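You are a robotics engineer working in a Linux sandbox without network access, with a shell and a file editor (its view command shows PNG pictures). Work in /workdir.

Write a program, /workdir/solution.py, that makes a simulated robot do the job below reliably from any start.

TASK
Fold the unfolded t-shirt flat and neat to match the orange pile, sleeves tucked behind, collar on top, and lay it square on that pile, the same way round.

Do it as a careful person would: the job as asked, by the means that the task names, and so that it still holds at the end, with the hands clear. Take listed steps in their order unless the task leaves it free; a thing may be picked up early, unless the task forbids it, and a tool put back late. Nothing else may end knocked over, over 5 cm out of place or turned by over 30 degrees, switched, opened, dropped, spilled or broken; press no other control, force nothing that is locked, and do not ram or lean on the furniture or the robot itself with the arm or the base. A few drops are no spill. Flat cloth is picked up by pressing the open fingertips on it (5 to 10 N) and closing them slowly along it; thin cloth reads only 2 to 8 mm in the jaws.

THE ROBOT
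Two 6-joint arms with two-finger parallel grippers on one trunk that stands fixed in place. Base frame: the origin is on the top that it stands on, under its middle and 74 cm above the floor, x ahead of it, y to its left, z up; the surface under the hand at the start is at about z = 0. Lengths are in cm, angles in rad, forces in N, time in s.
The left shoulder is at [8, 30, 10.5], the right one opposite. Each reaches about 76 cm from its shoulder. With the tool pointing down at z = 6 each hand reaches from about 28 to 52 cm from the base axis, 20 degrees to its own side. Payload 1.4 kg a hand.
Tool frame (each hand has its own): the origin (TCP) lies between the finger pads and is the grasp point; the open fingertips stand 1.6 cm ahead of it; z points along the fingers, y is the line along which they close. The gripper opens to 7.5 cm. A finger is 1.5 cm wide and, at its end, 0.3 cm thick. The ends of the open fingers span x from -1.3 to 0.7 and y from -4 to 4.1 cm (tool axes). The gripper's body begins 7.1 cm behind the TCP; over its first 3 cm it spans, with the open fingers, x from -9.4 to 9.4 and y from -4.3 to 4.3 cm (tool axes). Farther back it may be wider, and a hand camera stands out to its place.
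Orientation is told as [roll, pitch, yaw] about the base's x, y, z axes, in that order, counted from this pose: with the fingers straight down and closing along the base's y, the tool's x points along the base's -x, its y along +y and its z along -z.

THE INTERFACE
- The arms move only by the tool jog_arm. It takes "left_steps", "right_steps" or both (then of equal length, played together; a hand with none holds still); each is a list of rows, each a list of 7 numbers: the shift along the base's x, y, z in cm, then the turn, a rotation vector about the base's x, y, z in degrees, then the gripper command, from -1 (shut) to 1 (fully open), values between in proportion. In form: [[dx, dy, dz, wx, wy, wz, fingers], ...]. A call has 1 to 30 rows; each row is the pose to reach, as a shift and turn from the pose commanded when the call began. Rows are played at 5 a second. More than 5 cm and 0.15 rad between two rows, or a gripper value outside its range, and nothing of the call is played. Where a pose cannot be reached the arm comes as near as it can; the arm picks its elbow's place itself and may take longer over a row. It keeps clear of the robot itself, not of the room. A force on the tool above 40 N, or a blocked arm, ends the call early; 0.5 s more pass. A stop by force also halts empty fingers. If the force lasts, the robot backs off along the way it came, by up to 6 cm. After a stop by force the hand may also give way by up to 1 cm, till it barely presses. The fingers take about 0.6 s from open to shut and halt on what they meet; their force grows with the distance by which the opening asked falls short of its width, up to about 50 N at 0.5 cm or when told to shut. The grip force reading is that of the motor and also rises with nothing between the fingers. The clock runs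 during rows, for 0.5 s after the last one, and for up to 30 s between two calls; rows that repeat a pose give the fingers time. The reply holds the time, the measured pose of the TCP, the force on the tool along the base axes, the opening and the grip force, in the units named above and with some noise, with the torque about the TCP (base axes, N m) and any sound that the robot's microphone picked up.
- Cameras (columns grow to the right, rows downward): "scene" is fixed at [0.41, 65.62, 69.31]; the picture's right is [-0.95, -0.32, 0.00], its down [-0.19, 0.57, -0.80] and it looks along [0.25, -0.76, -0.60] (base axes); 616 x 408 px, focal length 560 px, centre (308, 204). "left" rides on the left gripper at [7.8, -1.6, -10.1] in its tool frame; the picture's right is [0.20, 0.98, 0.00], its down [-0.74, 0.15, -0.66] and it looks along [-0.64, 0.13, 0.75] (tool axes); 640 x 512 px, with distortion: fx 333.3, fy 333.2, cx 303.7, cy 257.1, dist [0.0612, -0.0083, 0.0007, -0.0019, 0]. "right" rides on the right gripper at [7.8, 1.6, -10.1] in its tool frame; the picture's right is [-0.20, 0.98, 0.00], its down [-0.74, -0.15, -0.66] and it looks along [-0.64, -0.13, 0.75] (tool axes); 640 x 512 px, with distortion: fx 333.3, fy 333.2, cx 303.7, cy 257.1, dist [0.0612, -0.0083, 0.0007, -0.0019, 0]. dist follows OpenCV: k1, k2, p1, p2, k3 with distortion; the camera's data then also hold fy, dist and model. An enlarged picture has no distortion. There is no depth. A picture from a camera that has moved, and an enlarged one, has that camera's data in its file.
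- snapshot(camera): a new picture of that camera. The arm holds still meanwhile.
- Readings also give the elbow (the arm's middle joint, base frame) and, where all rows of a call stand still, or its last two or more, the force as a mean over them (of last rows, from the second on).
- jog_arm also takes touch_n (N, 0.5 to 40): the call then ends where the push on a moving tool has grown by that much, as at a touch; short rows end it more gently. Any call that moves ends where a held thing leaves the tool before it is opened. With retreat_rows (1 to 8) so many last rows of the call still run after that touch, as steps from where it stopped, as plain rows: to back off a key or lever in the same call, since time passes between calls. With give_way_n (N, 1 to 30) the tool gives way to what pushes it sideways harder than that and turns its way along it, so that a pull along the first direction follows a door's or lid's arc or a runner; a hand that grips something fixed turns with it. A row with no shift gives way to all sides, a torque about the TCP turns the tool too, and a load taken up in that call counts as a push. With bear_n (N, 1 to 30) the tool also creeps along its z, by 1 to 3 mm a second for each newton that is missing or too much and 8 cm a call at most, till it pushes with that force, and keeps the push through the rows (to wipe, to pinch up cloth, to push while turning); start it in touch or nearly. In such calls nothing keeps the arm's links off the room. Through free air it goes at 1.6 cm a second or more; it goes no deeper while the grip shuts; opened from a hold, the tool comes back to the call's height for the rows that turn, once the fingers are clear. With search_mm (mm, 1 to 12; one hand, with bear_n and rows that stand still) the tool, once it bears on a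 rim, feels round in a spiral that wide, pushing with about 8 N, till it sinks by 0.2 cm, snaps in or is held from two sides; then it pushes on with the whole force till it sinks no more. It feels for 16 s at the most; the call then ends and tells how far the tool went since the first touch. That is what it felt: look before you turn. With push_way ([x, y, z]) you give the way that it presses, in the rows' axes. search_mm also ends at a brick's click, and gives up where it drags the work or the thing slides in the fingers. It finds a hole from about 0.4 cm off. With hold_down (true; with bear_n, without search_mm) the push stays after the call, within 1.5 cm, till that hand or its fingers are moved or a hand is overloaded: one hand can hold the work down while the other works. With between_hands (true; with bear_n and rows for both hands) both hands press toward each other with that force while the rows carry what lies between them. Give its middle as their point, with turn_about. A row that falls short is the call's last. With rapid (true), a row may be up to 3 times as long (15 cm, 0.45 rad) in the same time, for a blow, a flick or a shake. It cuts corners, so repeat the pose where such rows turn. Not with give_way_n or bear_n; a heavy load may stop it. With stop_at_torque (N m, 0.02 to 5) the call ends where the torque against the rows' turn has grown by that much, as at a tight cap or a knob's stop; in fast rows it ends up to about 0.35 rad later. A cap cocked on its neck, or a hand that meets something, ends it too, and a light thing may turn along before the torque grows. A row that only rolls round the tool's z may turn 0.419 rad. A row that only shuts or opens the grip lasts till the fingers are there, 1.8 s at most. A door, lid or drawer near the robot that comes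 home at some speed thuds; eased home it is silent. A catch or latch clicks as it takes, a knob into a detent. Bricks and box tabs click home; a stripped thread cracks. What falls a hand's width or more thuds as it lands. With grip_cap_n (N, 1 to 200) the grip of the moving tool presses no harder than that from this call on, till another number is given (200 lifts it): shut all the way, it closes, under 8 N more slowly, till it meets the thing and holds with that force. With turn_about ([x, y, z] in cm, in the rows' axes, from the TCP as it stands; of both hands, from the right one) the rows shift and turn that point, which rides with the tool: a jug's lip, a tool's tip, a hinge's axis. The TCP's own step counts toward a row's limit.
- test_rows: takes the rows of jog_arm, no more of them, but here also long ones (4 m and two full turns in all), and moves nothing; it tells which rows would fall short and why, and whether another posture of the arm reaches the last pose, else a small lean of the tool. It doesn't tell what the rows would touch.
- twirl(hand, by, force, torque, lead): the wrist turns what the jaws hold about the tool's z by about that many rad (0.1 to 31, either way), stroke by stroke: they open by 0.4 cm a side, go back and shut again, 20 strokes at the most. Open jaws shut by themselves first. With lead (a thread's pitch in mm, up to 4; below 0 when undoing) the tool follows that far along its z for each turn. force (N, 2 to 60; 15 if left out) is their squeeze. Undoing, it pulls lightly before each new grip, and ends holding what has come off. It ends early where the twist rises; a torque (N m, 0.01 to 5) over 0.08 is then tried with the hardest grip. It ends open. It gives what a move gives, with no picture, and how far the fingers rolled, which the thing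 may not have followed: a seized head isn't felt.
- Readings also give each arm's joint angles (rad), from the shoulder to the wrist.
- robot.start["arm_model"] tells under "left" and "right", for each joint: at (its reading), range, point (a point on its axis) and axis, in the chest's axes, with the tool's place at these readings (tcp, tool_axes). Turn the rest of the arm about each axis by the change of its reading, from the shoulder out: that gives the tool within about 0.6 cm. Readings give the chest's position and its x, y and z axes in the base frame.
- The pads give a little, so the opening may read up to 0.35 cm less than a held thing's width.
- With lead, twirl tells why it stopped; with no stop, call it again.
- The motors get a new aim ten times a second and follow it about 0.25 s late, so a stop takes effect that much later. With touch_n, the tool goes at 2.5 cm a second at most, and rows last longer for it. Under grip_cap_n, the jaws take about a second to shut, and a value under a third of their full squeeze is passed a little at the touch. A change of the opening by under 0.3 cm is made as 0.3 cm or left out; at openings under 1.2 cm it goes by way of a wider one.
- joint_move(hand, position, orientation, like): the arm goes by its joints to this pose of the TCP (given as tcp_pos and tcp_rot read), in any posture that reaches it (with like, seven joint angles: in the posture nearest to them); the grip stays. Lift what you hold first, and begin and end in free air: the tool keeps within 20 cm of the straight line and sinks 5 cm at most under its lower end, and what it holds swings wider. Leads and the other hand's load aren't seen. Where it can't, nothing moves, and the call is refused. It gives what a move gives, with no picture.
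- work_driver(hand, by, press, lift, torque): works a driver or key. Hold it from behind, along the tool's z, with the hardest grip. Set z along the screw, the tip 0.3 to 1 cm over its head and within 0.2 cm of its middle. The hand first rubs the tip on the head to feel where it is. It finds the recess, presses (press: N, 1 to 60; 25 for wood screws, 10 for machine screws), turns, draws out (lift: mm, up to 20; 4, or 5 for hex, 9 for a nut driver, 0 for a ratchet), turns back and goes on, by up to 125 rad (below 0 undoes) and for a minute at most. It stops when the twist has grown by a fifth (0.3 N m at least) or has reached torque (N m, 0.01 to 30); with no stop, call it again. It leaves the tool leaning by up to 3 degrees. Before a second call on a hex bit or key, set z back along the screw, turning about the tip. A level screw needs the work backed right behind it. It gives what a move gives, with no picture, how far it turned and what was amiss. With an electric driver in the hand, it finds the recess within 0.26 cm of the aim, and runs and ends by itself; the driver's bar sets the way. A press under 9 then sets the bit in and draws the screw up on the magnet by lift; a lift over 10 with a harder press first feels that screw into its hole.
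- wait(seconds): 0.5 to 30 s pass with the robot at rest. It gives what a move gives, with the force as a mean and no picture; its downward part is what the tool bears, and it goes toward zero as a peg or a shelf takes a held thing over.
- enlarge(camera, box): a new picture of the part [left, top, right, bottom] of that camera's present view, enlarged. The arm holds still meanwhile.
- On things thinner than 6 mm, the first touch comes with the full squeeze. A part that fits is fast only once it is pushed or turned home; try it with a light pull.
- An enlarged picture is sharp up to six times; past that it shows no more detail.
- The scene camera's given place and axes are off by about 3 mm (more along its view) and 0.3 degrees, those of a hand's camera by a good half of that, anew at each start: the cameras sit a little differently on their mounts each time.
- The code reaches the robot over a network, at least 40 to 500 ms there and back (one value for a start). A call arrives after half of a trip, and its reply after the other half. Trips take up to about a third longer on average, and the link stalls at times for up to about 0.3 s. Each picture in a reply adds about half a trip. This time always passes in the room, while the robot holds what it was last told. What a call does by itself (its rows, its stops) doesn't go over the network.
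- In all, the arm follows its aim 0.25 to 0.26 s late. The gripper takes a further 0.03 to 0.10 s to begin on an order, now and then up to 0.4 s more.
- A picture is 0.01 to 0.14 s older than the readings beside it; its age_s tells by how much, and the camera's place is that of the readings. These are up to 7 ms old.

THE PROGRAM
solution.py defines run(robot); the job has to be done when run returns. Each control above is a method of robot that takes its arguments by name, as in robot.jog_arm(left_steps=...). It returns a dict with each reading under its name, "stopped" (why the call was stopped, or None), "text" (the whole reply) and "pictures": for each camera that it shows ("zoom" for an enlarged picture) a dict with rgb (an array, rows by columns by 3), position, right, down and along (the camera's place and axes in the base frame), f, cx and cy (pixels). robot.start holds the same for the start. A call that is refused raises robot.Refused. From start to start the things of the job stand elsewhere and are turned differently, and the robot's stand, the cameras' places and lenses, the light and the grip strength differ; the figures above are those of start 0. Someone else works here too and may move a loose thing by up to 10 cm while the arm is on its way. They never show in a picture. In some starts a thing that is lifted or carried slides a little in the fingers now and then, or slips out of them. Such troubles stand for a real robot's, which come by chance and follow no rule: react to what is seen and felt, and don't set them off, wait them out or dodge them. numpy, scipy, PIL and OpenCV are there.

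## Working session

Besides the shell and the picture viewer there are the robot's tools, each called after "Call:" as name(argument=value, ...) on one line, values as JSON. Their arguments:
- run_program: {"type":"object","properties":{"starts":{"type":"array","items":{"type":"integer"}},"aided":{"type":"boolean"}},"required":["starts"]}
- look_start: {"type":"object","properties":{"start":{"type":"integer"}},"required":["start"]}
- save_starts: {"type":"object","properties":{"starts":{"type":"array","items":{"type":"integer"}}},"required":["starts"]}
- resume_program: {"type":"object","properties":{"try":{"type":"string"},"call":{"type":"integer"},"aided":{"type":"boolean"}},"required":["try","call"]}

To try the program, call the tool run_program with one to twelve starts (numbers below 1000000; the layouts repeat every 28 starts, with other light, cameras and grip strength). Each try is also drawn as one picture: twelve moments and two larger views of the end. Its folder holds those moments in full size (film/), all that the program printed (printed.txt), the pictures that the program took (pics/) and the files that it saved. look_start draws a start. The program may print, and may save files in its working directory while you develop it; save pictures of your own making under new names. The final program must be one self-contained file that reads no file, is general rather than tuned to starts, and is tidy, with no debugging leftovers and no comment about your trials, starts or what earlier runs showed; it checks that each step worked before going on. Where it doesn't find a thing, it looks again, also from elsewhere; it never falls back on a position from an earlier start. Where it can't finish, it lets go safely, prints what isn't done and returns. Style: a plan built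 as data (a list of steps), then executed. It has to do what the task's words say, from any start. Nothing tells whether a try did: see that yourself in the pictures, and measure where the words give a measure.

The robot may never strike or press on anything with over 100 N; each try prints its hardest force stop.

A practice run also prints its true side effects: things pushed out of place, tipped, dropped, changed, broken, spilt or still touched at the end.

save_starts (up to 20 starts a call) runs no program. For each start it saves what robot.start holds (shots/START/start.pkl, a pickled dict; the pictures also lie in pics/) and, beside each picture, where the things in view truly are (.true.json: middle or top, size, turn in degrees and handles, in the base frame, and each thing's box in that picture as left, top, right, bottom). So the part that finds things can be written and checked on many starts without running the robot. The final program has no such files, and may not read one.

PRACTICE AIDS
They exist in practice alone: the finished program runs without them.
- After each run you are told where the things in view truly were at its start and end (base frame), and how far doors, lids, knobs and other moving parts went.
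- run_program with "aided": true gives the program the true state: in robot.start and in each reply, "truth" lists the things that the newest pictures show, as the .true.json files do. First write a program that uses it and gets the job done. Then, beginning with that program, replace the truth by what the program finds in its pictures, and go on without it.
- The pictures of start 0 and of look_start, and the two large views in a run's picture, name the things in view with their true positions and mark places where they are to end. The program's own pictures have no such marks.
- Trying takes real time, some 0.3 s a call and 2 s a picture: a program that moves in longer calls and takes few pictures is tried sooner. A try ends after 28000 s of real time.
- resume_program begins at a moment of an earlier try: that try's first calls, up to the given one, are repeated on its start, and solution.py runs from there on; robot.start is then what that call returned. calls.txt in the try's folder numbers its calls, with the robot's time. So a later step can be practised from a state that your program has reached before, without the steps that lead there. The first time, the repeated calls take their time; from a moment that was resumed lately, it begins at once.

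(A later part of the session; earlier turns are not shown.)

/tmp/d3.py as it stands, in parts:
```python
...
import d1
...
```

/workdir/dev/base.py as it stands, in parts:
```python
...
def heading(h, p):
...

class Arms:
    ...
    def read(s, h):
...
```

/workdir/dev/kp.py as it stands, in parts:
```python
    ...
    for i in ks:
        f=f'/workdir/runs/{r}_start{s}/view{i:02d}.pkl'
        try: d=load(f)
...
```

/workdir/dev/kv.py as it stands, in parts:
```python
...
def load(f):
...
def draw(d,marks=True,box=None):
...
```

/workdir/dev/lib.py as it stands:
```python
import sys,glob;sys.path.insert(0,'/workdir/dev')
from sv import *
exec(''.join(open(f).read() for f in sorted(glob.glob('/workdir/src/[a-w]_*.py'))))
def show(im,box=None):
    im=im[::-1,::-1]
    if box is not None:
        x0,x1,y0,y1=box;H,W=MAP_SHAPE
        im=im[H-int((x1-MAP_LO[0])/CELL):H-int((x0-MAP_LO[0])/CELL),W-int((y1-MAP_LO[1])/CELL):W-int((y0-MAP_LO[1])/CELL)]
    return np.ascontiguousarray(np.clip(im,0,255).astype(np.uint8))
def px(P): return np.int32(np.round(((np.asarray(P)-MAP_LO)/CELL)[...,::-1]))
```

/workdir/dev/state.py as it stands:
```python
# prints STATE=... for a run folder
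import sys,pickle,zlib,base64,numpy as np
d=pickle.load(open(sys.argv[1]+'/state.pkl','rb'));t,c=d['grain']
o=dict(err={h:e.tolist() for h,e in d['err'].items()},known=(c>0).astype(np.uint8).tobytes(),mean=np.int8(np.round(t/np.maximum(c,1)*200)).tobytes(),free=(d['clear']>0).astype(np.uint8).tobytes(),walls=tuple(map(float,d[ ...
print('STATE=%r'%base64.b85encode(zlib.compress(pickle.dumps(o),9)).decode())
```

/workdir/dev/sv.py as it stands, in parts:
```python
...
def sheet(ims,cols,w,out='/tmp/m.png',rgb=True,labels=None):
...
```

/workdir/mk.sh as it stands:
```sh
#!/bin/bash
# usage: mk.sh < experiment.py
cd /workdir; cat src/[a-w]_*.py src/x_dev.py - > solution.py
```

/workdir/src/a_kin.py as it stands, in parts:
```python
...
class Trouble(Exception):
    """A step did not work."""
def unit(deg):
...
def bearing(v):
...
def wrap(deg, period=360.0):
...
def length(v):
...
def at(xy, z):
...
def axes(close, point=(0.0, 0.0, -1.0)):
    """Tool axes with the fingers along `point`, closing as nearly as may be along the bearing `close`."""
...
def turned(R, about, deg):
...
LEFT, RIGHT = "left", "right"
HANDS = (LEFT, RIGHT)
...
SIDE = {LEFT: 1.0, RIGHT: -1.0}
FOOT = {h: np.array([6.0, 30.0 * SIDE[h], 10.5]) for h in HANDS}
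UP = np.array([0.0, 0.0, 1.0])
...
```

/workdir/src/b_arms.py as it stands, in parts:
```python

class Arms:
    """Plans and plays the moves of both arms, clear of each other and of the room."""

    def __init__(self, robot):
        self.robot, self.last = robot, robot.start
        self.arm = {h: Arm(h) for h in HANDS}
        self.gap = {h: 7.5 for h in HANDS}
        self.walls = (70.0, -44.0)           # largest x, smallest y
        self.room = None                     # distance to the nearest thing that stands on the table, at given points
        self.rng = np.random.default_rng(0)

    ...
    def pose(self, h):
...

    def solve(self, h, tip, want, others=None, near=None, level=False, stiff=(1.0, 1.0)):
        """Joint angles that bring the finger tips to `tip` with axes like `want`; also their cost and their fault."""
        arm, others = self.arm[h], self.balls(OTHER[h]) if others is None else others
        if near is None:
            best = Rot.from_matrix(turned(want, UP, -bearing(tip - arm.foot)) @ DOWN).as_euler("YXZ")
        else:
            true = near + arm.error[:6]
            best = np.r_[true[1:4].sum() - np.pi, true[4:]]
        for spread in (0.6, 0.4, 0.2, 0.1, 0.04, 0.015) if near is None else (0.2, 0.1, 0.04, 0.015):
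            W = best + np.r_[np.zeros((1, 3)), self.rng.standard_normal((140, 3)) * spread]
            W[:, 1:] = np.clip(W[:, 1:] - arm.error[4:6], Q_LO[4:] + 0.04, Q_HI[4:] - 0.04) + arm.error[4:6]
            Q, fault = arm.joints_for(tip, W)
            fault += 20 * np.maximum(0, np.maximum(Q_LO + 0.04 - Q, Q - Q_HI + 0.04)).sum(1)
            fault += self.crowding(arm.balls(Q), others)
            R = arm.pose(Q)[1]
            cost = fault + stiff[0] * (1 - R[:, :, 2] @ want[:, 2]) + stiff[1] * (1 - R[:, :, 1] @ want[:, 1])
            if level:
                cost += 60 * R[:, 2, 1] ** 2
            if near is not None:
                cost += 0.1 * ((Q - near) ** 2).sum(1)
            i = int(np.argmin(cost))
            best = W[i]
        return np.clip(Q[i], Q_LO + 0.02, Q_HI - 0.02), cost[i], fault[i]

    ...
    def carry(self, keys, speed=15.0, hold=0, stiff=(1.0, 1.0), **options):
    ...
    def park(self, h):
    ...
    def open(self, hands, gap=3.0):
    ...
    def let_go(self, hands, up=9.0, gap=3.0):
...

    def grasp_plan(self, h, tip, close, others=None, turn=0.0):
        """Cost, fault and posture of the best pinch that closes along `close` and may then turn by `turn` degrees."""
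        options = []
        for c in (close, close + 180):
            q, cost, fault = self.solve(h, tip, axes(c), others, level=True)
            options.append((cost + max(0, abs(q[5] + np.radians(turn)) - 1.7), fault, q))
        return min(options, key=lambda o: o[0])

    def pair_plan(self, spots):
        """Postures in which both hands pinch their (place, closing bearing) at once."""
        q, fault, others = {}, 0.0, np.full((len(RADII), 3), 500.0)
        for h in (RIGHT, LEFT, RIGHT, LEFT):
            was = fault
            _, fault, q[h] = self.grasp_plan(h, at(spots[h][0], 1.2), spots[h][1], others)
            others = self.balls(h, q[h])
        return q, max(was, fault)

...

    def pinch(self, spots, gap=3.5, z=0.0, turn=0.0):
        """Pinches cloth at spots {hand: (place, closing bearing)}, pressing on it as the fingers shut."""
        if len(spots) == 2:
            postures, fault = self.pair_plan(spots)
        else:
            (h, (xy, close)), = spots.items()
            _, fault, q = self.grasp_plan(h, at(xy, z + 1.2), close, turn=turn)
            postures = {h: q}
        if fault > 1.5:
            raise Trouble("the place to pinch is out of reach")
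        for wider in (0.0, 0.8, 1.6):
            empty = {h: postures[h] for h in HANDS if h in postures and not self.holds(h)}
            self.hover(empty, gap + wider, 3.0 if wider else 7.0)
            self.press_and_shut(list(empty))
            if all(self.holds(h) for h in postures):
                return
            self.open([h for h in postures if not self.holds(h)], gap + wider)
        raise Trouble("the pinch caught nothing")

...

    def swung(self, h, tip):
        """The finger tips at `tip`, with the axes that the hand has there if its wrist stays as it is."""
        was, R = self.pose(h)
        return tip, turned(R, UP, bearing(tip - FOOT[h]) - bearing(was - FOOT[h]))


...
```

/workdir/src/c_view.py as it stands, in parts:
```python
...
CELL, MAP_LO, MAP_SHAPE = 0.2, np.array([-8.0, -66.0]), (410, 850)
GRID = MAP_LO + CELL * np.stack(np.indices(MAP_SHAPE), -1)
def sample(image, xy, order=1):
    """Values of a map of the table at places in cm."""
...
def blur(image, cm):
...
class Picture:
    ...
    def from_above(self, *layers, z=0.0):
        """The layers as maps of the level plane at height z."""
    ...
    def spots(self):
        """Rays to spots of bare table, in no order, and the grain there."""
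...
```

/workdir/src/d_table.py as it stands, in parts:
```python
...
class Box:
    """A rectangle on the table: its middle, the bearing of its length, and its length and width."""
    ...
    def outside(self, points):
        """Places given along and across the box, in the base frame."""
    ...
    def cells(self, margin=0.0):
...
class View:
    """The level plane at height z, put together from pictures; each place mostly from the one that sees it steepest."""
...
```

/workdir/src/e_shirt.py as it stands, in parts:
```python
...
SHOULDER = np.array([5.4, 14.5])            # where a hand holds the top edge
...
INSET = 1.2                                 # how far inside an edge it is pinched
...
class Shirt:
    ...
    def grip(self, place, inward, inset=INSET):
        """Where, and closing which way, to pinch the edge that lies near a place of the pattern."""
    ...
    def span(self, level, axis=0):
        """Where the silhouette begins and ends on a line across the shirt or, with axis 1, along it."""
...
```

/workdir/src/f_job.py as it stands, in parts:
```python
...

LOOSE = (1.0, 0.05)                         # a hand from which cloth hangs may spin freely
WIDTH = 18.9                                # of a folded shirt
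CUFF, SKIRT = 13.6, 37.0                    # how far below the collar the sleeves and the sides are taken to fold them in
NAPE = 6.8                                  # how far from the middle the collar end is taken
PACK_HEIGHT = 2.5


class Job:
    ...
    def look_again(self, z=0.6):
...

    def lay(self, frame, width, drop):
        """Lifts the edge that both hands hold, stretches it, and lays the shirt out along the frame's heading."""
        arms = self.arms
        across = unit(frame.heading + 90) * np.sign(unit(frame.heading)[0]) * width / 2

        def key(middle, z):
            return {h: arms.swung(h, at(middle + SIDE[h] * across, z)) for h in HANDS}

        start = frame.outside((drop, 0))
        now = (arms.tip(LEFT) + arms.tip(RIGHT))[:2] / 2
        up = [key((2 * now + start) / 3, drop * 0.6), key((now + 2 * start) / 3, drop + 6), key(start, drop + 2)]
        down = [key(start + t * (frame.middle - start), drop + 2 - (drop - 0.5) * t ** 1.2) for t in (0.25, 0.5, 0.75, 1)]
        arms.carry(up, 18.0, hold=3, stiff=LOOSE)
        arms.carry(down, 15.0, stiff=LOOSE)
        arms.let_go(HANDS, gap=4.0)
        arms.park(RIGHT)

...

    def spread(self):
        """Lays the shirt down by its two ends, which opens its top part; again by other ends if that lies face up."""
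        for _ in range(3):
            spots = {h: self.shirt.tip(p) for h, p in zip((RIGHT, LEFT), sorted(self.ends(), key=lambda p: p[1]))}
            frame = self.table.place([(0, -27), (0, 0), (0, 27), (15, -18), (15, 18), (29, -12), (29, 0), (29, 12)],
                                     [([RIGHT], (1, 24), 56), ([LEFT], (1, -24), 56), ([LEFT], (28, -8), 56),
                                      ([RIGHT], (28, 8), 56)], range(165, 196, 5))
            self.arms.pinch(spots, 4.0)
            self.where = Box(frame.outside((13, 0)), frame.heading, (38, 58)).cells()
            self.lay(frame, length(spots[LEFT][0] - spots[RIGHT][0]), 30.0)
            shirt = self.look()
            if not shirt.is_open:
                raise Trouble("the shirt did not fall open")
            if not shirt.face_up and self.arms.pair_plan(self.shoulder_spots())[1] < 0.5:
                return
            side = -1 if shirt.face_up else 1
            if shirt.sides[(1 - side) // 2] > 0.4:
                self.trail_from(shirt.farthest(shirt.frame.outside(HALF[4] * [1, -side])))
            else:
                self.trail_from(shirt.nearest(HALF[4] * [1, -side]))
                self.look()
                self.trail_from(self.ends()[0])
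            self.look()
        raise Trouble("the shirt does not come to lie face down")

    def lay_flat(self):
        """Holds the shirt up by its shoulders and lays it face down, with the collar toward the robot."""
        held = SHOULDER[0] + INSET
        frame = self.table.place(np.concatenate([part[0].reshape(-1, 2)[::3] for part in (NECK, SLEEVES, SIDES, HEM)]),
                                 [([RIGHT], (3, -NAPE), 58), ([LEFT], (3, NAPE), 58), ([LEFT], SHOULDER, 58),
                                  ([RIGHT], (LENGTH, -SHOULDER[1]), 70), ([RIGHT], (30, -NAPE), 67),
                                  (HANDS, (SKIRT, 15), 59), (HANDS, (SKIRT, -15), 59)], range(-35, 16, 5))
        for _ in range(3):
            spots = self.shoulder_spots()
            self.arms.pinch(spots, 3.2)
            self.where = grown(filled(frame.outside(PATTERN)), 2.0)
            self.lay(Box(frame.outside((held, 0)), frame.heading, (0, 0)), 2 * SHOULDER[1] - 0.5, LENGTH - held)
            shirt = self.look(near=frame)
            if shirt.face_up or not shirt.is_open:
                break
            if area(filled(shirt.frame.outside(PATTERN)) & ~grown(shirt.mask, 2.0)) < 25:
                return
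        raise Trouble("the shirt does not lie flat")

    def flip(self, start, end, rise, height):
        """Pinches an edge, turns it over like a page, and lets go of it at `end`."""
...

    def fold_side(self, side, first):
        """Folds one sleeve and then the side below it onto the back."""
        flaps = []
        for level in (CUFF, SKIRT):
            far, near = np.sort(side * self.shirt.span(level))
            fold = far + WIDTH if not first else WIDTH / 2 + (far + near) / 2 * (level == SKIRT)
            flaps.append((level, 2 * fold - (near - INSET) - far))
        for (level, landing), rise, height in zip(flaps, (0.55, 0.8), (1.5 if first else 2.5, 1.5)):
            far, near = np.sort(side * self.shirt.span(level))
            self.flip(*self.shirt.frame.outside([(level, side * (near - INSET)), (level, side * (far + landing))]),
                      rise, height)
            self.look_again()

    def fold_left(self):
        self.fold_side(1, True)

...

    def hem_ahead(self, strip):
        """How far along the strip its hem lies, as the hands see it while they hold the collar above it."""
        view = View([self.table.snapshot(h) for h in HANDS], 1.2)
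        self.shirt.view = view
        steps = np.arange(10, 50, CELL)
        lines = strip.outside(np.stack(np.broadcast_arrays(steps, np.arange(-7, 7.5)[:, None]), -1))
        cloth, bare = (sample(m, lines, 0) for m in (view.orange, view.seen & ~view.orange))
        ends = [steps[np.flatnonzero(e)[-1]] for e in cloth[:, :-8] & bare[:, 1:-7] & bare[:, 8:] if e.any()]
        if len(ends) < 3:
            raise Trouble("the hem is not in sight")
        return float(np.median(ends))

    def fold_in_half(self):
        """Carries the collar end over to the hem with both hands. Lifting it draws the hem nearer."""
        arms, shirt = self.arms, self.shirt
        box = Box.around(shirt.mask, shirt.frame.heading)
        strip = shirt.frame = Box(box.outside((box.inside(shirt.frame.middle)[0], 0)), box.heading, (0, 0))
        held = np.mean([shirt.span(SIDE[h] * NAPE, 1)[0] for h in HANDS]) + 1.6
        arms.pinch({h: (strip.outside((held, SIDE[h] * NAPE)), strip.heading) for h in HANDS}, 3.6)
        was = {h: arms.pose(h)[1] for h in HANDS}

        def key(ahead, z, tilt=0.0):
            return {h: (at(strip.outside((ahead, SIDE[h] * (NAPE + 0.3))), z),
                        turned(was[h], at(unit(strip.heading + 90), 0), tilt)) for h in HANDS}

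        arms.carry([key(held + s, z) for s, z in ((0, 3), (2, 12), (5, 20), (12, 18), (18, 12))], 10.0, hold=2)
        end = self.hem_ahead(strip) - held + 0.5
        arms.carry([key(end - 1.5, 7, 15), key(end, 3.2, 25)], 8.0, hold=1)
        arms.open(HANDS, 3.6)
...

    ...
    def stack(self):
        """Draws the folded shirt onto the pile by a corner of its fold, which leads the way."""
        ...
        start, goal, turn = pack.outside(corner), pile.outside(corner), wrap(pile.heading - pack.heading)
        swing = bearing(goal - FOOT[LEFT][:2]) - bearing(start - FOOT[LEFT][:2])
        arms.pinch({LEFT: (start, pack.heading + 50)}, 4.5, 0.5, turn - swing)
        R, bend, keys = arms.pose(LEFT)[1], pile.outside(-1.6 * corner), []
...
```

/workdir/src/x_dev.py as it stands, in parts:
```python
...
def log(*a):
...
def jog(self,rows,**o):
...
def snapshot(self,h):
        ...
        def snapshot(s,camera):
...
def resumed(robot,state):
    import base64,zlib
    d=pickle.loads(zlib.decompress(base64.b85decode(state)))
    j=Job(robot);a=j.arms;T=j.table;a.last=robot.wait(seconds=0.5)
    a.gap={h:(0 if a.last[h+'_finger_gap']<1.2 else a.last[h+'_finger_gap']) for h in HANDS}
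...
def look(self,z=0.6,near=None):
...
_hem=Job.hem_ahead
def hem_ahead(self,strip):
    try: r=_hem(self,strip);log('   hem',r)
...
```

View /tmp/m.png

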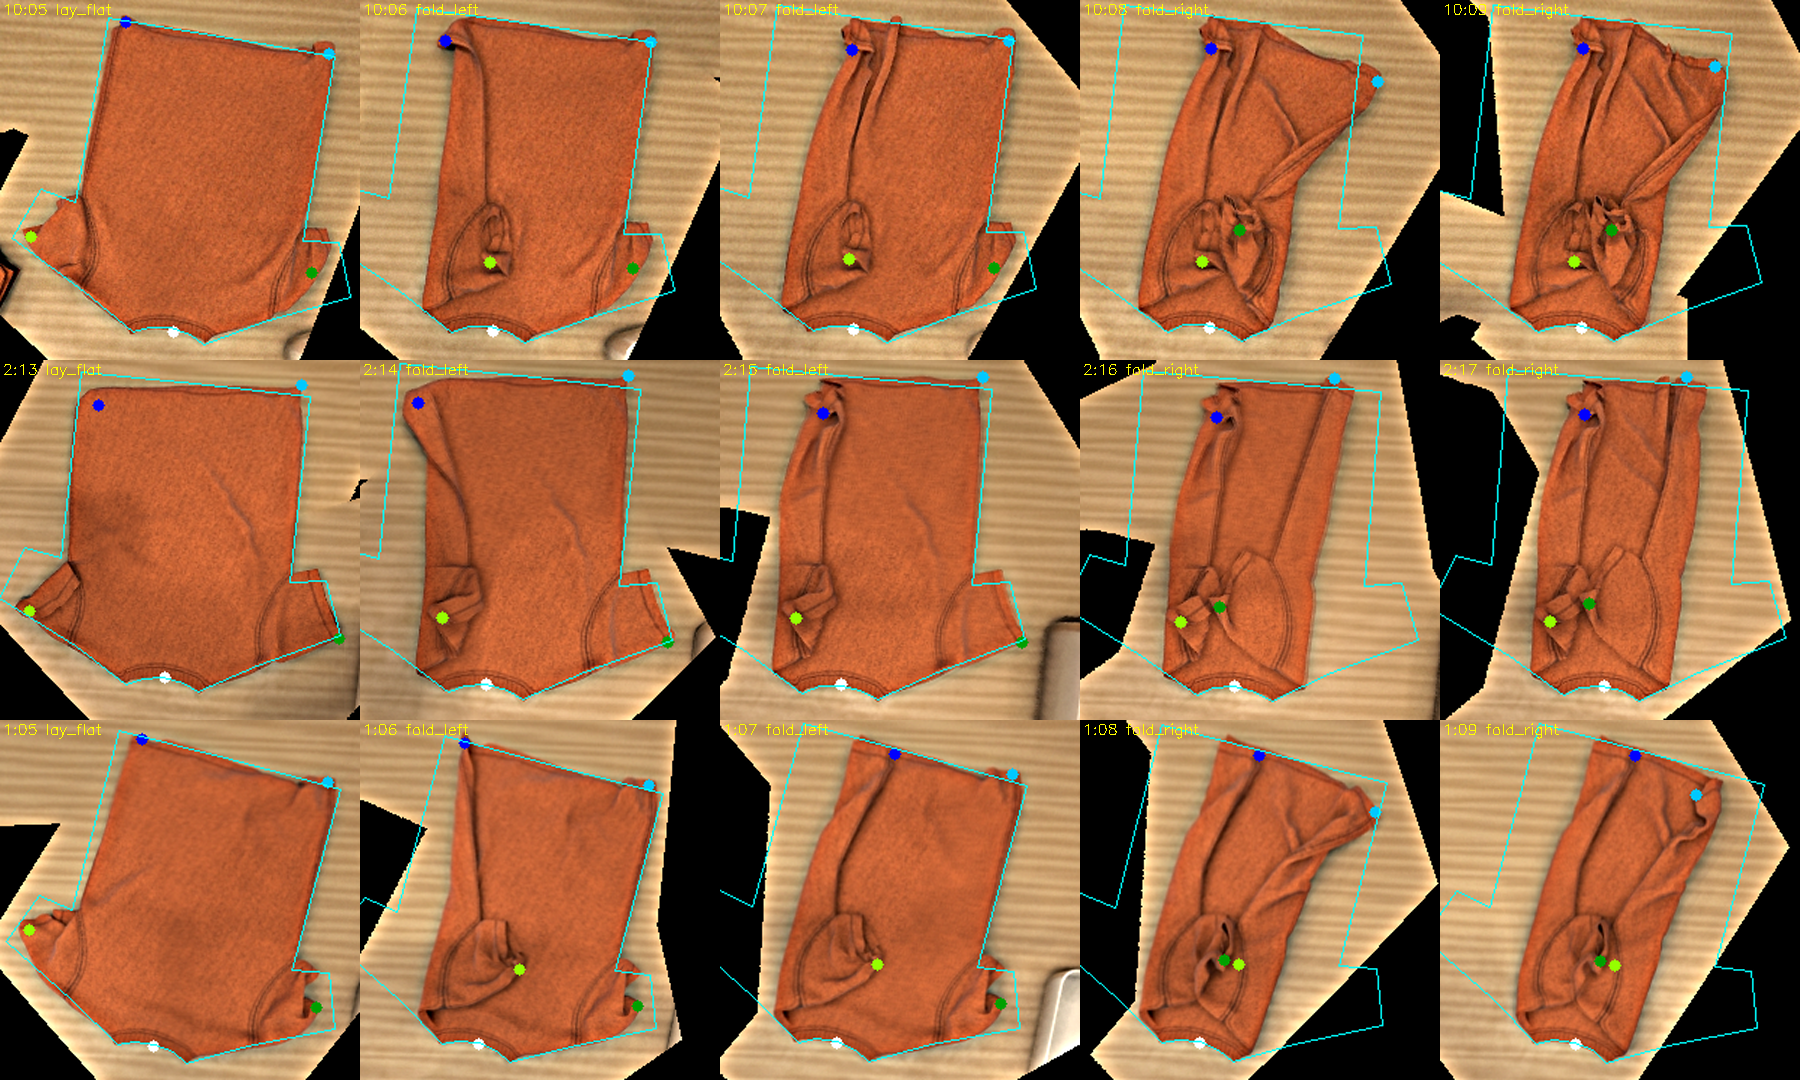

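```bash
cd /workdir; cat > /tmp/z1.py <<'E'
import sys;sys.path.insert(0,'/workdir/dev')
from kv import *
I=[];N=[]
for s,ks in ((1,(4,5)),(2,(12,13)),(5,(4,5)),(10,(4,5)),(13,(12,13)),(7,(7,8)),(27,(4,5)),(4,(14,15))):
  for k in ks:
    d=load(f'/workdir/runs/044_start{s}/view{k:02d}.pkl');t=d['truth']['orange t-shirt']
    g=d['rgb'].astype(np.float32);g=g*200/np.percentile(g[d['mask']][:,0],90);d['rgb']=np.uint8((g+.8*(g-blur(g,1.2))).clip(0,255))
    for c in (3,2):
        p=np.array(t['own_corners'][c][:2]);p=p+3*unit(bearing(GRID[d['mask']].mean(0)-p));d['lines']=[]
        I.append(cv2.resize(draw(d,True,(p[0]-9,p[0]+9,p[1]-9,p[1]+9)),(220,220),interpolation=cv2.INTER_CUBIC));N.append(f"{s}:{k} z{t['own_corners'][c][2]}")
sheet(I,8,220,labels=N)
E
python3 /tmp/z1.py; grep -h "KEEP" runs/044_start27/log.txt | cut -c1-220 | tail -9; cat runs/044_start27/calls.txt | sed -n '1p;20p;40p;60p' | cut -c1-150
```

```text
   KEEP 5 lay_flat {'own_corners': [[65.9, 36.0, 1.5], [62.7, 8.1, 1.5], [30.0, 7.6, 0.1], [41.2, 41.9, 3.2]], 'neck': [25.0, 27.0, 0.3], 'lies_open': 0.85, 'top_z': 3.6}
   KEEP 6 lay_flat {'own_corners': [[64.9, 37.7, 1.6], [63.3, 9.0, 0.7], [31.5, 9.4, 0.1], [39.4, 44.7, 2.5]], 'neck': [23.3, 27.3, 0.2], 'lies_open': 0.88, 'top_z': 4.5}
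   KEEP 7 fold_left {'own_corners': [[64.8, 35.9, 1.6], [63.3, 9.1, 0.7], [31.5, 9.4, 0.1], [36.9, 24.9, 2.6]], 'neck': [22.7, 27.0, 0.2], 'lies_open': 0.77, 'top_z': 3.5}
   KEEP 8 fold_left {'own_corners': [[63.1, 26.5, 2.4], [63.5, 9.5, 0.6], [31.5, 9.4, 0.1], [37.2, 25.0, 2.7]], 'neck': [22.8, 27.0, 0.2], 'lies_open': 0.71, 'top_z': 3.5}
   KEEP 9 fold_right {'own_corners': [[63.0, 26.5, 2.4], [59.6, 10.2, 0.5], [34.3, 24.5, 2.7], [37.3, 26.1, 1.7]], 'neck': [22.8, 27.1, 0.2], 'lies_open': 0.54, 'top_z': 4.6}
   KEEP 10 fold_right {'own_corners': [[62.2, 24.4, 1.6], [59.0, 10.4, 0.5], [33.7, 24.6, 2.3], [37.5, 25.8, 1.6]], 'neck': [22.8, 27.1, 0.2], 'lies_open': 0.55, 'top_z': 3.7}
   KEEP 11 hem {'own_corners': [[56.3, 25.3, 1.7], [53.8, 10.9, 0.5], [45.0, 22.2, 2.3], [43.5, 26.2, 0.5]], 'neck': [41.2, 23.4, 10.5], 'lies_open': 0.33, 'top_z': 12.6}
   KEEP 12 pack {'own_corners': [[56.8, 25.5, 1.7], [53.7, 10.7, 0.5], [48.5, 22.6, 0.5], [47.1, 26.2, 0.9]], 'neck': [53.8, 21.0, 2.3], 'lies_open': 0.29, 'top_z': 5.4}
   KEEP 13 final {'own_corners': [[27.5, 71.4, 5.2], [25.8, 56.3, 0.7], [19.2, 66.4, 5.1], [17.2, 69.4, 4.9]], 'neck': [28.8, 67.5, 5.0], 'lies_open': 0.3, 'top_z': 8.5}
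1 5.8 s jog_arm
20 46.0 s snapshot
40 107.8 s snapshot
60 161.0 s jog_arm
```

View /tmp/m.png

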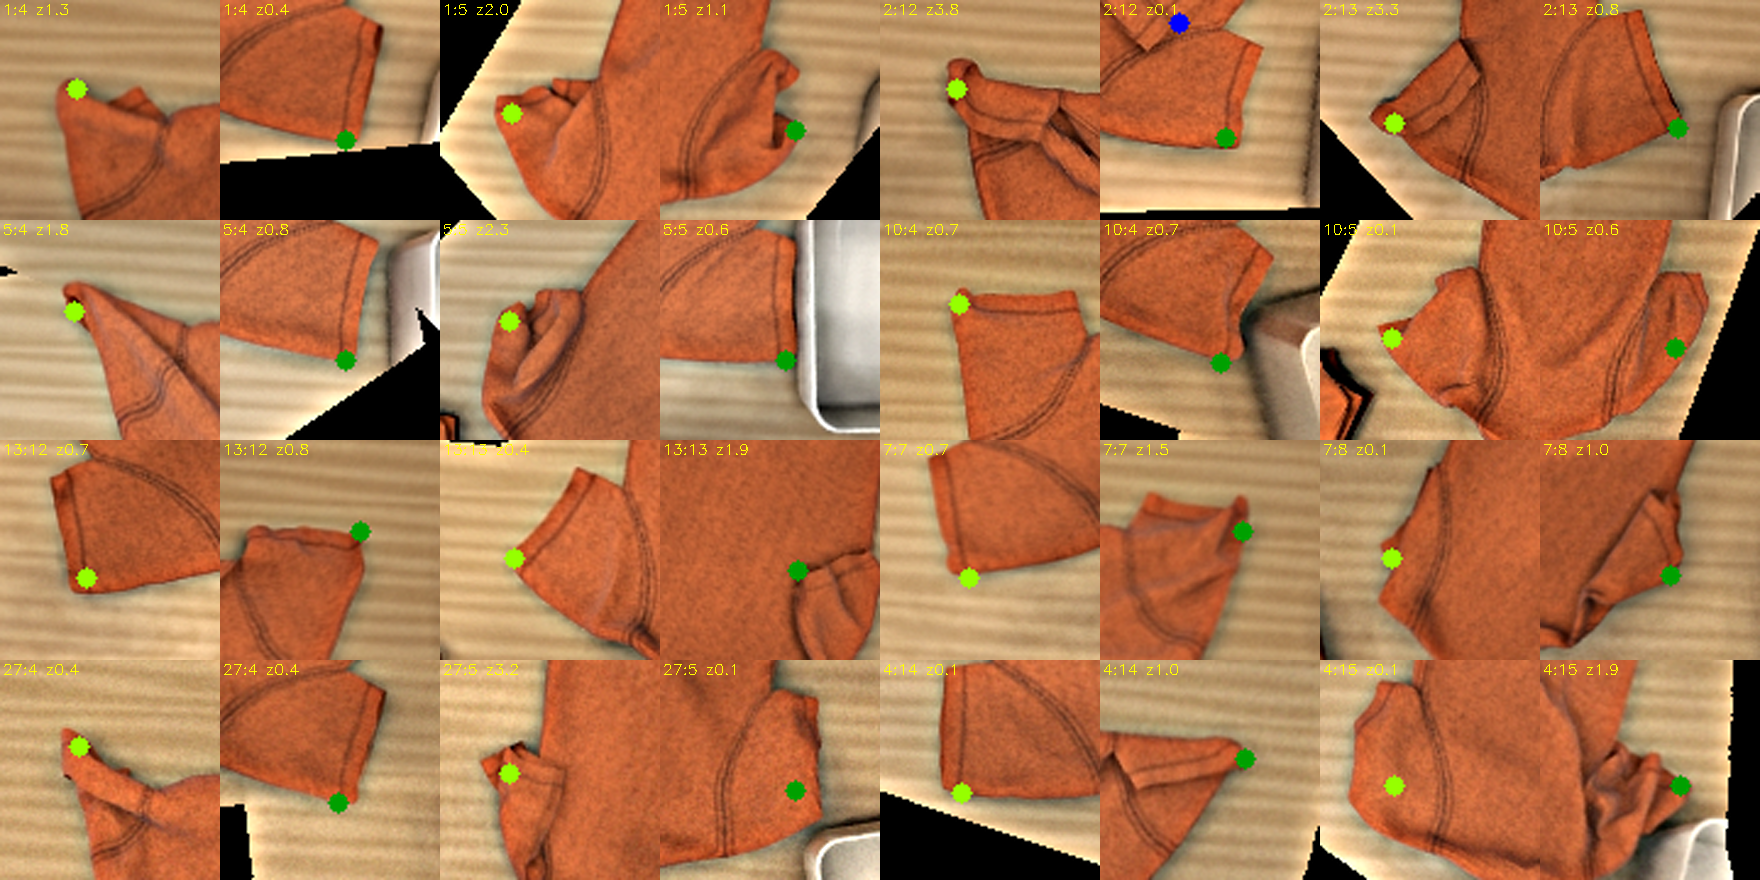

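```bash
cd /workdir; cat > /tmp/z2.py <<'E'
import sys;sys.path.insert(0,'/workdir/dev')
from kv import *
I=[];N=[]
for s,k in ((1,10),(2,18),(5,10),(10,10),(27,11)):
    d=load(f'/workdir/runs/044_start{s}/view{k:02d}.pkl');c=d['truth']['orange t-shirt']['neck']
    I.append(draw(d,True,(15,73,c[1]-25,c[1]+25)));N.append(str(s))
sheet(I,5,330,labels=N)
E
python3 /tmp/z2.py; grep -h "   hem" runs/044_start*/log.txt; sed -n '/STEP fold_in_half/,/STEP stack/p' runs/044_start27/log.txt | grep -v "KEEP" | cut -c1-200 | sed 's/real [0-9/.]* //' | head -40; for s in 10 13 7; do grep -n "STEP" runs/044_start$s/log.txt | tr '\n' ' '; echo; done
```

```text
   hem 20.199999999999964
   hem 14.199999999999985
    try: r=_hem(self,strip);log('   hem',r)
   hem 35.99999999999991
    try: r=_hem(self,strip);log('   hem',r)
STEP fold_in_half 406.9
t=409.9 l tip [26.3 35.4  8.6] err [-0.1 -0.1  0.4] q [ 0.6   0.13  1.92  1.4  -0.3   0.75] F [1.2, -0.2, 2.4] gap 3.56 0.1
t=413.9 r tip [23.9 22.   8.4] err [ 0.  -0.1  0.2] q [1.24 0.94 0.55 1.14 0.06 0.06] F [-2.0, -2.4, -0.9] gap 3.64 0.0
t=415.5 l tip [26.4 35.6  1.2] err [-0.   0.1  0. ] q [ 0.6   0.28  2.06  1.14 -0.29  0.74] F [0.0, -0.5, 0.2] gap 3.56 0.0
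t=415.5 r tip [24.  22.3  1.1] err [-0.   0.1 -0.1] q [1.25 1.05 0.61 1.06 0.05 0.06] F [-1.9, -6.4, -0.7] gap 3.64 0.0
t=422.8 l tip [26.6 34.8  0.8] err [ 0.2 -0.7 -0.4] q [ 0.6   0.3   2.08  1.13 -0.34  0.74] F [0.2, 1.5, 9.9] gap 0.32 49.6
t=422.8 r tip [24.4 22.5  0.5] err [ 0.3  0.2 -0.6] q [1.24 1.03 0.68 0.99 0.04 0.07] F [-2.1, -5.5, 7.0] gap 0.47 8.2
t=427.8 l tip [43.8 33.1 11.3] err [-0.4  0.4 -0.7] q [ 0.32  0.56  1.19  1.49 -0.35  1.09] F [-0.9, -1.2, 0.2] gap 0.29 49.9
t=427.8 r tip [41.3 18.6 11.5] err [-0.2  0.  -0.5] q [0.92 0.95 0.5  0.98 0.21 0.3 ] F [5.3, 7.9, 2.4] gap 0.4 5.3
   align [ 0.1 -0.1  0.2] eye [44. 29. 25.]
   align [-0.2  0.  -0.1] eye [35.  6. 15.]
   hem 35.99999999999991
t=431.6 l tip [56.2 30.5  3.3] err [0.1 0.2 0.1] q [ 0.22  1.09  0.6   1.49 -0.37  1.51] F [2.4, -0.1, 1.6] gap 0.29 49.7
t=431.6 r tip [53.3 16.1  3. ] err [-0.2 -0.2 -0.2] q [0.62 1.16 0.59 0.52 0.68 0.2 ] F [0.5, 0.6, 1.0] gap 0.4 5.5
t=432.9 l tip [56.2 30.5  3.1] err [ 0.   0.  -0.1] q [ 0.22  1.09  0.59  1.49 -0.37  1.51] F [0.9, 0.6, 1.2] gap 3.6 0.0
t=432.9 r tip [53.4 16.1  3.2] err [ 0.1 -0.   0.2] q [0.62 1.17 0.58 0.53 0.68 0.2 ] F [-6.3, -2.8, 0.3] gap 3.6 0.0
t=434.7 l tip [59.2 29.9 11.9] err [ 0.1  0.1 -0.2] q [ 0.23  0.97  0.56  1.42 -0.51  1.6 ] F [-3.8, -1.4, -1.2] gap 3.6 0.2
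t=434.7 r tip [56.4 15.6 11.8] err [-0.  -0.1 -0.2] q [0.63 1.04 0.55 0.52 0.52 0.26] F [-6.4, -5.1, -2.3] gap 3.6 0.1
t=438.1 r tip [ 32.  -35.9  21.9] err [ 0.   0.1 -0. ] q [-0.19 -0.05  1.39  1.48  0.01  0.22] F [3.3, -0.1, 3.4] gap 3.6 0.1
STEP stack 438.1
1:STEP survey 0.0 21:STEP take_out 79.2 34:STEP find_pile 133.4 39:STEP draw_out 140.4 57:STEP spread 178.4 82:STEP lay_flat 227.1 105:STEP fold_left 279.6 131:STEP fold_right 336.0 156:STEP fold_in_half 388.6 176:STEP stack 414.6 201:STEP final 455.6 
1:STEP survey 0.0 21:STEP take_out 76.2 34:STEP find_pile 128.7 39:STEP draw_out 136.6 94:STEP spread 280.0 119:    STEP[0]=n;log('STEP',n,j.arms.last['time']);getattr(j,n)() if n!='final' else final(j) 130:STEP draw_out 328.4 156:STEP spread 364.9 212:STEP lay_flat 474.8 257:    STEP[0]=n;log('STEP',n,j.arms.last['time']);getattr(j,n)() if n!='final' else final(j) 
1:STEP survey 0.0 21:STEP take_out 87.9 34:STEP find_pile 145.3 40:STEP draw_out 158.7 76:STEP spread 263.1 133:STEP lay_flat 393.8 201:    STEP[0]=n;log('STEP',n,j.arms.last['time']);getattr(j,n)() if n!='final' else final(j) 212:STEP draw_out 540.9 232:STEP spread 584.1 235:    STEP[0]=n;log('STEP',n,j.arms.last['time']);getattr(j,n)() if n!='final' else final(j) 
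```

View /tmp/m.png

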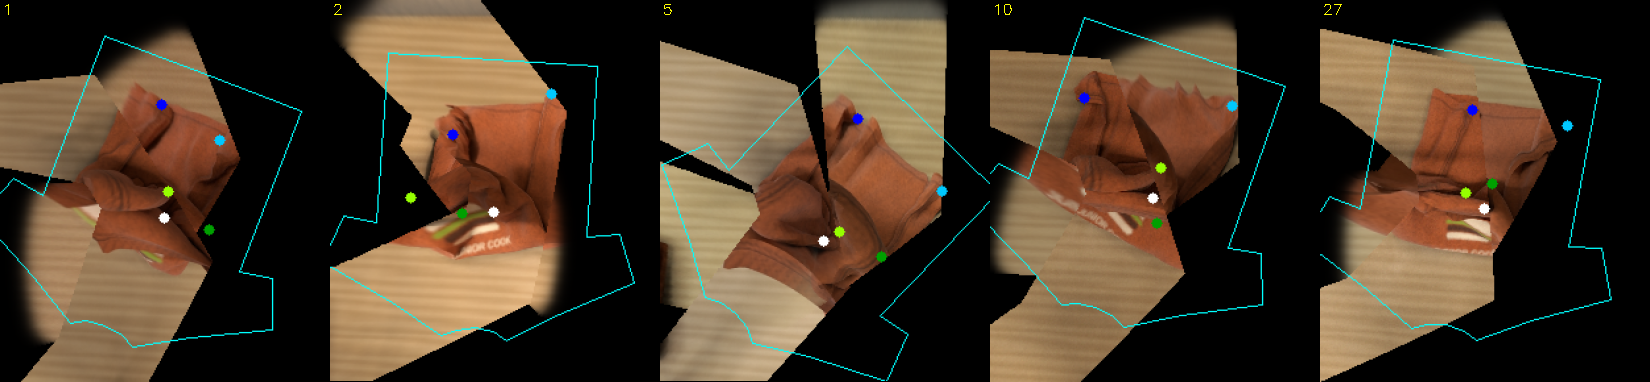

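```bash
cd /workdir; python3 - <<'E'
p='/workdir/src/b_arms.py';s=open(p).read()
s=s.replace("level=False, stiff=(1.0, 1.0)):","level=False, stiff=FIRM):")
s=s.replace("cost = fault + stiff[0] * (1 - R[:, :, 2] @ want[:, 2]) + stiff[1] * (1 - R[:, :, 1] @ want[:, 1])","cost = fault + (1 - (R * want).sum(1)) @ stiff")
s=s.replace("stiff=(1.0, 1.0)","stiff=FIRM")
s=s.replace('''

class Arms:''','''

# How much it matters that a hand keeps its x, y and z axes: one from which cloth hangs may spin, or hinge along an edge.
FIRM, LOOSE, HINGED = (0.0, 1.0, 1.0), (0.0, 0.05, 1.0), (2.0, 0.0, 0.3)


class Arms:''',1)
s=s.replace('''    def grasp_plan(self, h, tip, close, others=None, turn=0.0):
        """Cost, fault and posture of the best pinch that closes along `close` and may then turn by `turn` degrees."""
        options = []
        for c in (close, close + 180):
            q, cost, fault = self.solve(h, tip, axes(c), others, level=True)
            options.append((cost + max(0, abs(q[5] + np.radians(turn)) - 1.7), fault, q))
''','''    def grasp_plan(self, h, tip, close, later=None, others=None):
        """Cost, fault and posture of the best pinch that closes along `close` and can go on to a (place, bearing)."""
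        options, spin = [], 0.0
        if later:
            spin = wrap(later[1] - close) - bearing(later[0] - FOOT[h][:2]) + bearing(tip - FOOT[h])
        for c in (close, close + 180):
            q, cost, fault = self.solve(h, tip, axes(c), others, level=True)
            options.append((cost + max(0, abs(q[5] + np.radians(spin)) - 1.7), fault, q))
''')
s=s.replace("at(spots[h][0], 1.2), spots[h][1], others)","at(spots[h][0], 1.2), *spots[h][1:], others=others)")
s=s.replace("def pinch(self, spots, gap=3.5, z=0.0, turn=0.0):","def pinch(self, spots, gap=3.5, z=0.0):")
s=s.replace('''            (h, (xy, close)), = spots.items()
            _, fault, q = self.grasp_plan(h, at(xy, z + 1.2), close, turn=turn)''','''            (h, spot), = spots.items()
            _, fault, q = self.grasp_plan(h, at(spot[0], z + 1.2), *spot[1:])''')
s=s.replace('''    def swung(self''','''    def shake(self, hands, by, times=3):
        steps = [1, 1, -1, -1] * times + [0] * 4
        self.jog({h: [[*(np.asarray(by) * s), 0, 0, 0, -1] for s in steps] for h in hands}, rapid=True)

    def swung(self''')
open(p,'w').write(s)
p='/workdir/src/f_job.py';s=open(p).read()
s=s.replace("LOOSE = (1.0, 0.05)                         # a hand from which cloth hangs may spin freely\n","")
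s=s.replace('''        swing = bearing(goal - FOOT[LEFT][:2]) - bearing(start - FOOT[LEFT][:2])
        arms.pinch({LEFT: (start, pack.heading + 50)}, 4.5, 0.5, turn - swing)''','''        arms.pinch({LEFT: (start, pack.heading + 50, (goal, pile.heading + 50))}, 4.5, 0.5)''')
open(p,'w').write(s)
p='/workdir/src/x_dev.py';s=open(p).read()
s=s.replace('''    import base64,zlib
''','''    import base64,zlib
    if isinstance(state,dict): state=state[min(state,key=lambda t:abs(t-robot.start['time']))]
''')
open(p,'w').write(s)
E
for s in 10 1 5 27 7 13; do t=$(grep "STEP lay_flat" runs/044_start$s/log.txt | cut -d' ' -f3); echo $s $t $(awk -v t=$t '$2<=t+3 && $2>=t-0.3 {printf "%s/%s/%s ",$1,$2,$4}' runs/044_start$s/calls.txt); done
cat > dev/states.py <<'E'
# STATE={time:blob} for run:start:time ...
import sys,subprocess
print('STATE={}')
for a in sys.argv[1:]:
    r,s,t=a.split(':');print(subprocess.check_output(['python3','/workdir/dev/state.py',f'/workdir/runs/{r}_start{s}']).decode().replace('STATE=',f'STATE[{t}]=',1))
E
```

```text
10 227.1 80/227.1/jog_arm 81/227.2/snapshot
1 226.1 77/226.1/jog_arm 78/226.1/snapshot
5 241.5 83/241.5/jog_arm 84/241.6/snapshot
27 208.4 77/208.4/jog_arm 78/208.5/snapshot
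7 393.8 119/393.8/jog_arm 120/394.1/snapshot
13 474.8 166/474.8/jog_arm 167/474.8/snapshot
```

```bash
cd /workdir; python3 - <<'E'
p='/workdir/src/x_dev.py';s=open(p).read()
s=s.replace("abs(t-robot.start['time'])","abs(t-robot.start.get('time',0))")
open(p,'w').write(s)
p='/workdir/src/f_job.py';s=open(p).read()
a=s.index("    def lay(self");b=s.index("    def spread(self")
s=s[:a]+'''    def lay(self, frame, width, drop, shakes=0):
        """Lifts the edge that both hands hold, stretches it, and lays the shirt out along the frame's heading."""
        arms = self.arms
        (left, _), (right, _) = poses = [arms.pose(h) for h in HANDS]
        now, was = (left + right)[:2] / 2, bearing(left - right)
        turn = wrap(frame.heading + 90 - was, 180)

        def key(middle, z, done=1.0):
            across = unit(was + done * turn) * width / 2
            return {h: (at(middle + SIDE[h] * across, z), turned(R, UP, done * turn)) for h, (_, R) in zip(HANDS, poses)}

        start, stiff = frame.outside((drop, 0)), HINGED if width < 35 else LOOSE
        up = [key((2 * now + start) / 3, drop * 0.6, 0.5), key((now + 2 * start) / 3, drop + 6), key(start, drop + 2)]
        down = [key(start + t * (frame.middle - start), drop + 2 - (drop - 0.5) * t ** 1.2) for t in (0.25, 0.5, 0.75, 1)]
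        arms.carry(up[:2], 18.0, stiff=stiff)
        if shakes:
            arms.shake(HANDS, at(unit(frame.heading) * 5, 0), shakes)
        arms.carry(up[2:], 18.0, hold=3, stiff=stiff)
        self.hanging()
        arms.carry(down, 15.0, stiff=stiff)
        arms.let_go(HANDS, gap=4.0)
        arms.park(RIGHT)

    def hanging(self):
        pass

    def shoulder_spots(self, frame=None):
        places = {h: SHOULDER * [1, SIDE[h]] for h in HANDS}
        return {h: (*self.shirt.grip(p, 0, 1.4), frame and (frame.outside(p), frame.heading)) for h, p in places.items()}

'''+s[b:]
s=s.replace("spots = self.shoulder_spots()\n","spots = self.shoulder_spots(frame)\n")
s=s.replace("LENGTH - held)\n","LENGTH - held, SHAKES)\n").replace("PACK_HEIGHT = 2.5","PACK_HEIGHT = 2.5\nSHAKES = 0")
a=s.index("    def fold_side(self");b=s.index("    def fold_left(self")
s=s[:a]+'''    def fold_side(self, side, first):
        """Folds one side onto the back: at the hem, then by its sleeve."""
        for level, rise, height, back in ((SKIRT, 0.8, 1.5, 1.2), (CUFF, 0.55, 1.5 if first else 2.5, 0.0)):
            far, near = np.sort(side * self.shirt.span(level))
            fold = far + WIDTH if not first else WIDTH / 2 + (far + near) / 2 * (level == SKIRT)
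            held = near - INSET
            self.flip(*self.shirt.frame.outside([(level, side * held), (level - back, side * (2 * fold - held))]),
                      rise, height)
            self.look_again()

'''+s[b:]
s=s.replace("CUFF, SKIRT = 13.6, 37.0","CUFF, SKIRT = 13.6, 38.0")
a=s.index("    def hem_ahead(self");b=s.index("    def fold_in_half(self")
s=s[:a]+'''    def hem_ahead(self, strip):
        """How far along the strip its hem lies, as the hands see it while they hold the collar above it."""
        pictures = [self.table.snapshot(h) for h in HANDS]
        self.shirt.view = View(pictures, 0.8)
        steps, ends, slants = np.arange(26, 48, CELL), [], []
        lines = strip.outside(np.stack(np.broadcast_arrays(steps, np.arange(-7, 7.5)[:, None]), -1))
        for p in pictures:
            orange, wood, clear = (sample(m, lines) > 0.5 for m in p.from_above(p.orange, p.wood, p.clear, z=0.8))
            for line, edge in zip(lines, (orange & clear)[:, :-8] & ~orange[:, 1:-7] & (wood & clear)[:, 8:]):
                if edge.any():
                    ends.append(steps[np.flatnonzero(edge)[-1]])
                    slants.append(length(line[np.flatnonzero(edge)[-1]] - p.eye[:2]) / p.eye[2])
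        if len(ends) < 3:
            raise Trouble("the hem is not in sight")
        return float(np.median(np.array(ends)[np.argsort(slants)[:15]]))

'''+s[b:]
s=s.replace('''((0, 3), (2, 12), (5, 20), (12, 18), (18, 12))], 10.0, hold=2)
        end = self.hem_ahead(strip) - held + 0.5
        arms.carry([key(end - 1.5, 7, 15)''','''((0, 3), (2, 12), (5, 20), (16, 17))], 10.0, hold=2)
        end = self.hem_ahead(strip) - held + 0.5
        arms.carry([key(end - 8, 13), key(end - 1.5, 7, 15)''')
open(p,'w').write(s)
E
python3 dev/states.py 044:10:227.2 044:1:226.1 044:5:241.6 044:27:208.5 044:7:394.1 044:13:474.8 > /tmp/st044.py; ls -la /tmp/st044.py
cat > /tmp/e4.py <<'E'
import os
def hanging(self):
    self.arms.robot.snapshot(camera='scene')
Job.hanging=hanging
def run(robot):
    global SHAKES
    log(os.getcwd(),time.time(),robot.start.get('time'))
    j=resumed(robot,STATE);j.where=Box((38,20),0,(38,58)).cells()
    SHAKES=3 if robot.start['time']<227 else 0
    j.look()
    steps(j,['lay_flat','fold_left','fold_right','fold_in_half','stack','final'])
    log(time.time())
E
cat /tmp/st044.py /tmp/e4.py | ./mk.sh; sed -i 's/^V=0//' /tmp/d3.py; python3 /tmp/d3.py 1 10 2>&1 | sed 's/array//g' | cut -c1-200
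```

```text
-rw-r--r-- 1 agent agent 443029 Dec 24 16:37 /tmp/st044.py
1 flat [21. 31.] -15
  half ok
10 flat [23. 25.] -5
  half ok
```

Call:
resume_program(try="044_start10", call=81, aided=true)

```text
start 10: the program ran to its end; ended at 475 s after 93 calls; force stops 0; side effects: none; picture: runs/045_start10/film.png
truly, at the start (base frame, cm): orange t-shirt middle [18.8, -2.4, 3.9], its own corners (two of the hem, then the upper outer ends) [[19.4, 3.1, 0.5], [20.7, -3.4, 0.6], [23.0, -10.0, 0.5], [13.0, 3.1, 0.5]], the middle of its top edge [20.7, -7.6, 4.5], 17% lying open; red napkin middle [43.3, -31.1, 2.0], its own corners [[35.5, -36.4, 2.3], [51.3, -37.0, 0.7], [51.2, -24.7, 0.5], [35.8, -24.8, 1.0]], 24% lying open; napkin tub middle [43.3, -24.5, 3.0], turned -90.0 degrees; green napkin middle [43.4, -17.8, 2.0], its own corners [[36.3, -26.6, 0.6], [50.9, -25.8, 0.6], [51.2, -12.2, 0.7], [35.4, -12.8, 0.5]], 27% lying open; laundry tub middle [19.2, -2.2, 3.5], turned -75.0 degrees
truly, at the end (base frame, cm): orange t-shirt middle [27.5, 61.5, 5.4], its own corners (two of the hem, then the upper outer ends) [[35.6, 62.4, 4.9], [34.6, 56.6, 5.4], [22.5, 62.9, 4.7], [28.2, 59.3, 4.6]], the middle of its top edge [36.7, 55.1, 4.6], 28% lying open; red napkin middle [43.3, -31.1, 2.0], its own corners [[35.5, -36.4, 2.3], [51.3, -37.0, 0.7], [51.2, -24.7, 0.5], [35.8, -24.8, 1.0]], 24% lying open; napkin tub middle [43.3, -24.5, 3.0], turned -90.0 degrees; green napkin middle [43.4, -17.8, 2.0], its own corners [[36.3, -26.6, 0.6], [50.9, -25.8, 0.6], [51.2, -12.2, 0.7], [35.4, -12.8, 0.5]], 27% lying open; laundry tub middle [19.2, -2.2, 3.5], turned -75.0 degrees; folded orange t-shirt middle [27.8, 64.2, 3.1],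 turned -117.0 degrees; folded orange t-shirt middle [29.2, 62.5, 1.0], turned -116.0 degrees
```

Call:
resume_program(try="044_start1", call=78, aided=true)

```text
start 1: the program ran to its end; ended at 480 s after 101 calls; force stops 0; side effects: none; picture: runs/046_start1/film.png
truly, at the start (base frame, cm): orange t-shirt middle [21.1, -11.1, 3.9], its own corners (two of the hem, then the upper outer ends) [[24.1, -6.5, 0.5], [22.4, -12.8, 0.6], [21.4, -19.7, 0.5], [18.4, -3.6, 0.5]], the middle of its top edge [20.5, -16.6, 4.5], 17% lying open; green napkin middle [43.4, -27.8, 2.0], its own corners [[36.3, -36.6, 0.6], [50.9, -35.8, 0.6], [51.2, -22.2, 0.7], [35.4, -22.8, 0.5]], 27% lying open; napkin tub middle [43.3, -34.5, 3.0], turned -90.0 degrees; red napkin middle [43.3, -41.1, 2.0], its own corners [[35.5, -46.4, 2.3], [51.3, -47.0, 0.7], [51.2, -34.7, 0.5], [35.8, -34.8, 1.0]], 24% lying open; laundry tub middle [21.6, -11.1, 3.5], turned -102.0 degrees
truly, at the end (base frame, cm): orange t-shirt middle [18.5, 62.1, 5.4], its own corners (two of the hem, then the upper outer ends) [[28.2, 63.6, 4.7], [26.1, 57.5, 5.1], [15.0, 58.4, 4.7], [17.4, 61.9, 5.6]], the middle of its top edge [27.7, 59.8, 6.9], 29% lying open; napkin tub middle [43.3, -34.5, 3.0], turned -90.0 degrees; red napkin middle [43.3, -41.1, 2.0], its own corners [[35.5, -46.4, 2.3], [51.3, -47.0, 0.7], [51.2, -34.7, 0.5], [35.8, -34.8, 1.0]], 24% lying open; green napkin middle [43.4, -27.8, 2.0], its own corners [[36.3, -36.6, 0.6], [50.9, -35.8, 0.6], [51.2, -22.2, 0.7], [35.4, -22.8, 0.5]], 27% lying open; folded orange t-shirt middle [18.8, 63.7, 3.1], turned -92.0 degrees; laundry tub middle [21.6, -11.1, 3.5], turned -102.0 degrees; blue tea towel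 middle [43.7, 77.7, 2.0], its own corners [[51.2, 68.5, 1.2], [47.4, 88.1, 0.5], [35.8, 87.5, 2.2], [35.4, 68.4, 4.4]], 25% lying open; towel tub middle [43.3, 77.5, 3.0], turned -90.0 degrees
```

```bash
cd /workdir; for r in 045_start10 046_start1; do head -1 runs/$r/log.txt; tail -1 runs/$r/log.txt; grep "pack\|   hem\|pile" runs/$r/log.txt | grep -v KEEP | cut -c1-200; done; python3 dev/kp.py 6 320 045:10:2-12 046:1:2-12
```

```text
/workdir/runs/045_start10 1798130614.290814 227.2
1798131097.752373
   hem 38.19999999999996
   pack [51.7 23.3] -25.93083833252578 [19.5 20.4]
   pile [28.5 62.4] -24.133633527829833 [21.2 17.1] {'name': 'folded orange t-shirt', 'centre': [29.2, 62.5, 1.0], 'size': [18.9, 22.9, 2.1], 'yaw': -116.0, 'tilt': 0, 'foot_top_z': [-0.2, 2.2]}
/workdir/runs/046_start1 1798131521.6987891 226.1
1798132012.396429
   hem 36.79999999999996
   pack [47.8 24.9] -16.6831912697281 [19.2 21.4]
   pile [18.3 64.2] -3.5426322514062107 [21.2 17.3] {'name': 'folded orange t-shirt', 'centre': [19.8, 63.8, 1.0], 'size': [18.9, 22.9, 2.1], 'yaw': -95.0, 'tilt': 0, 'foot_top_z': [-0.2, 2.2]}
```

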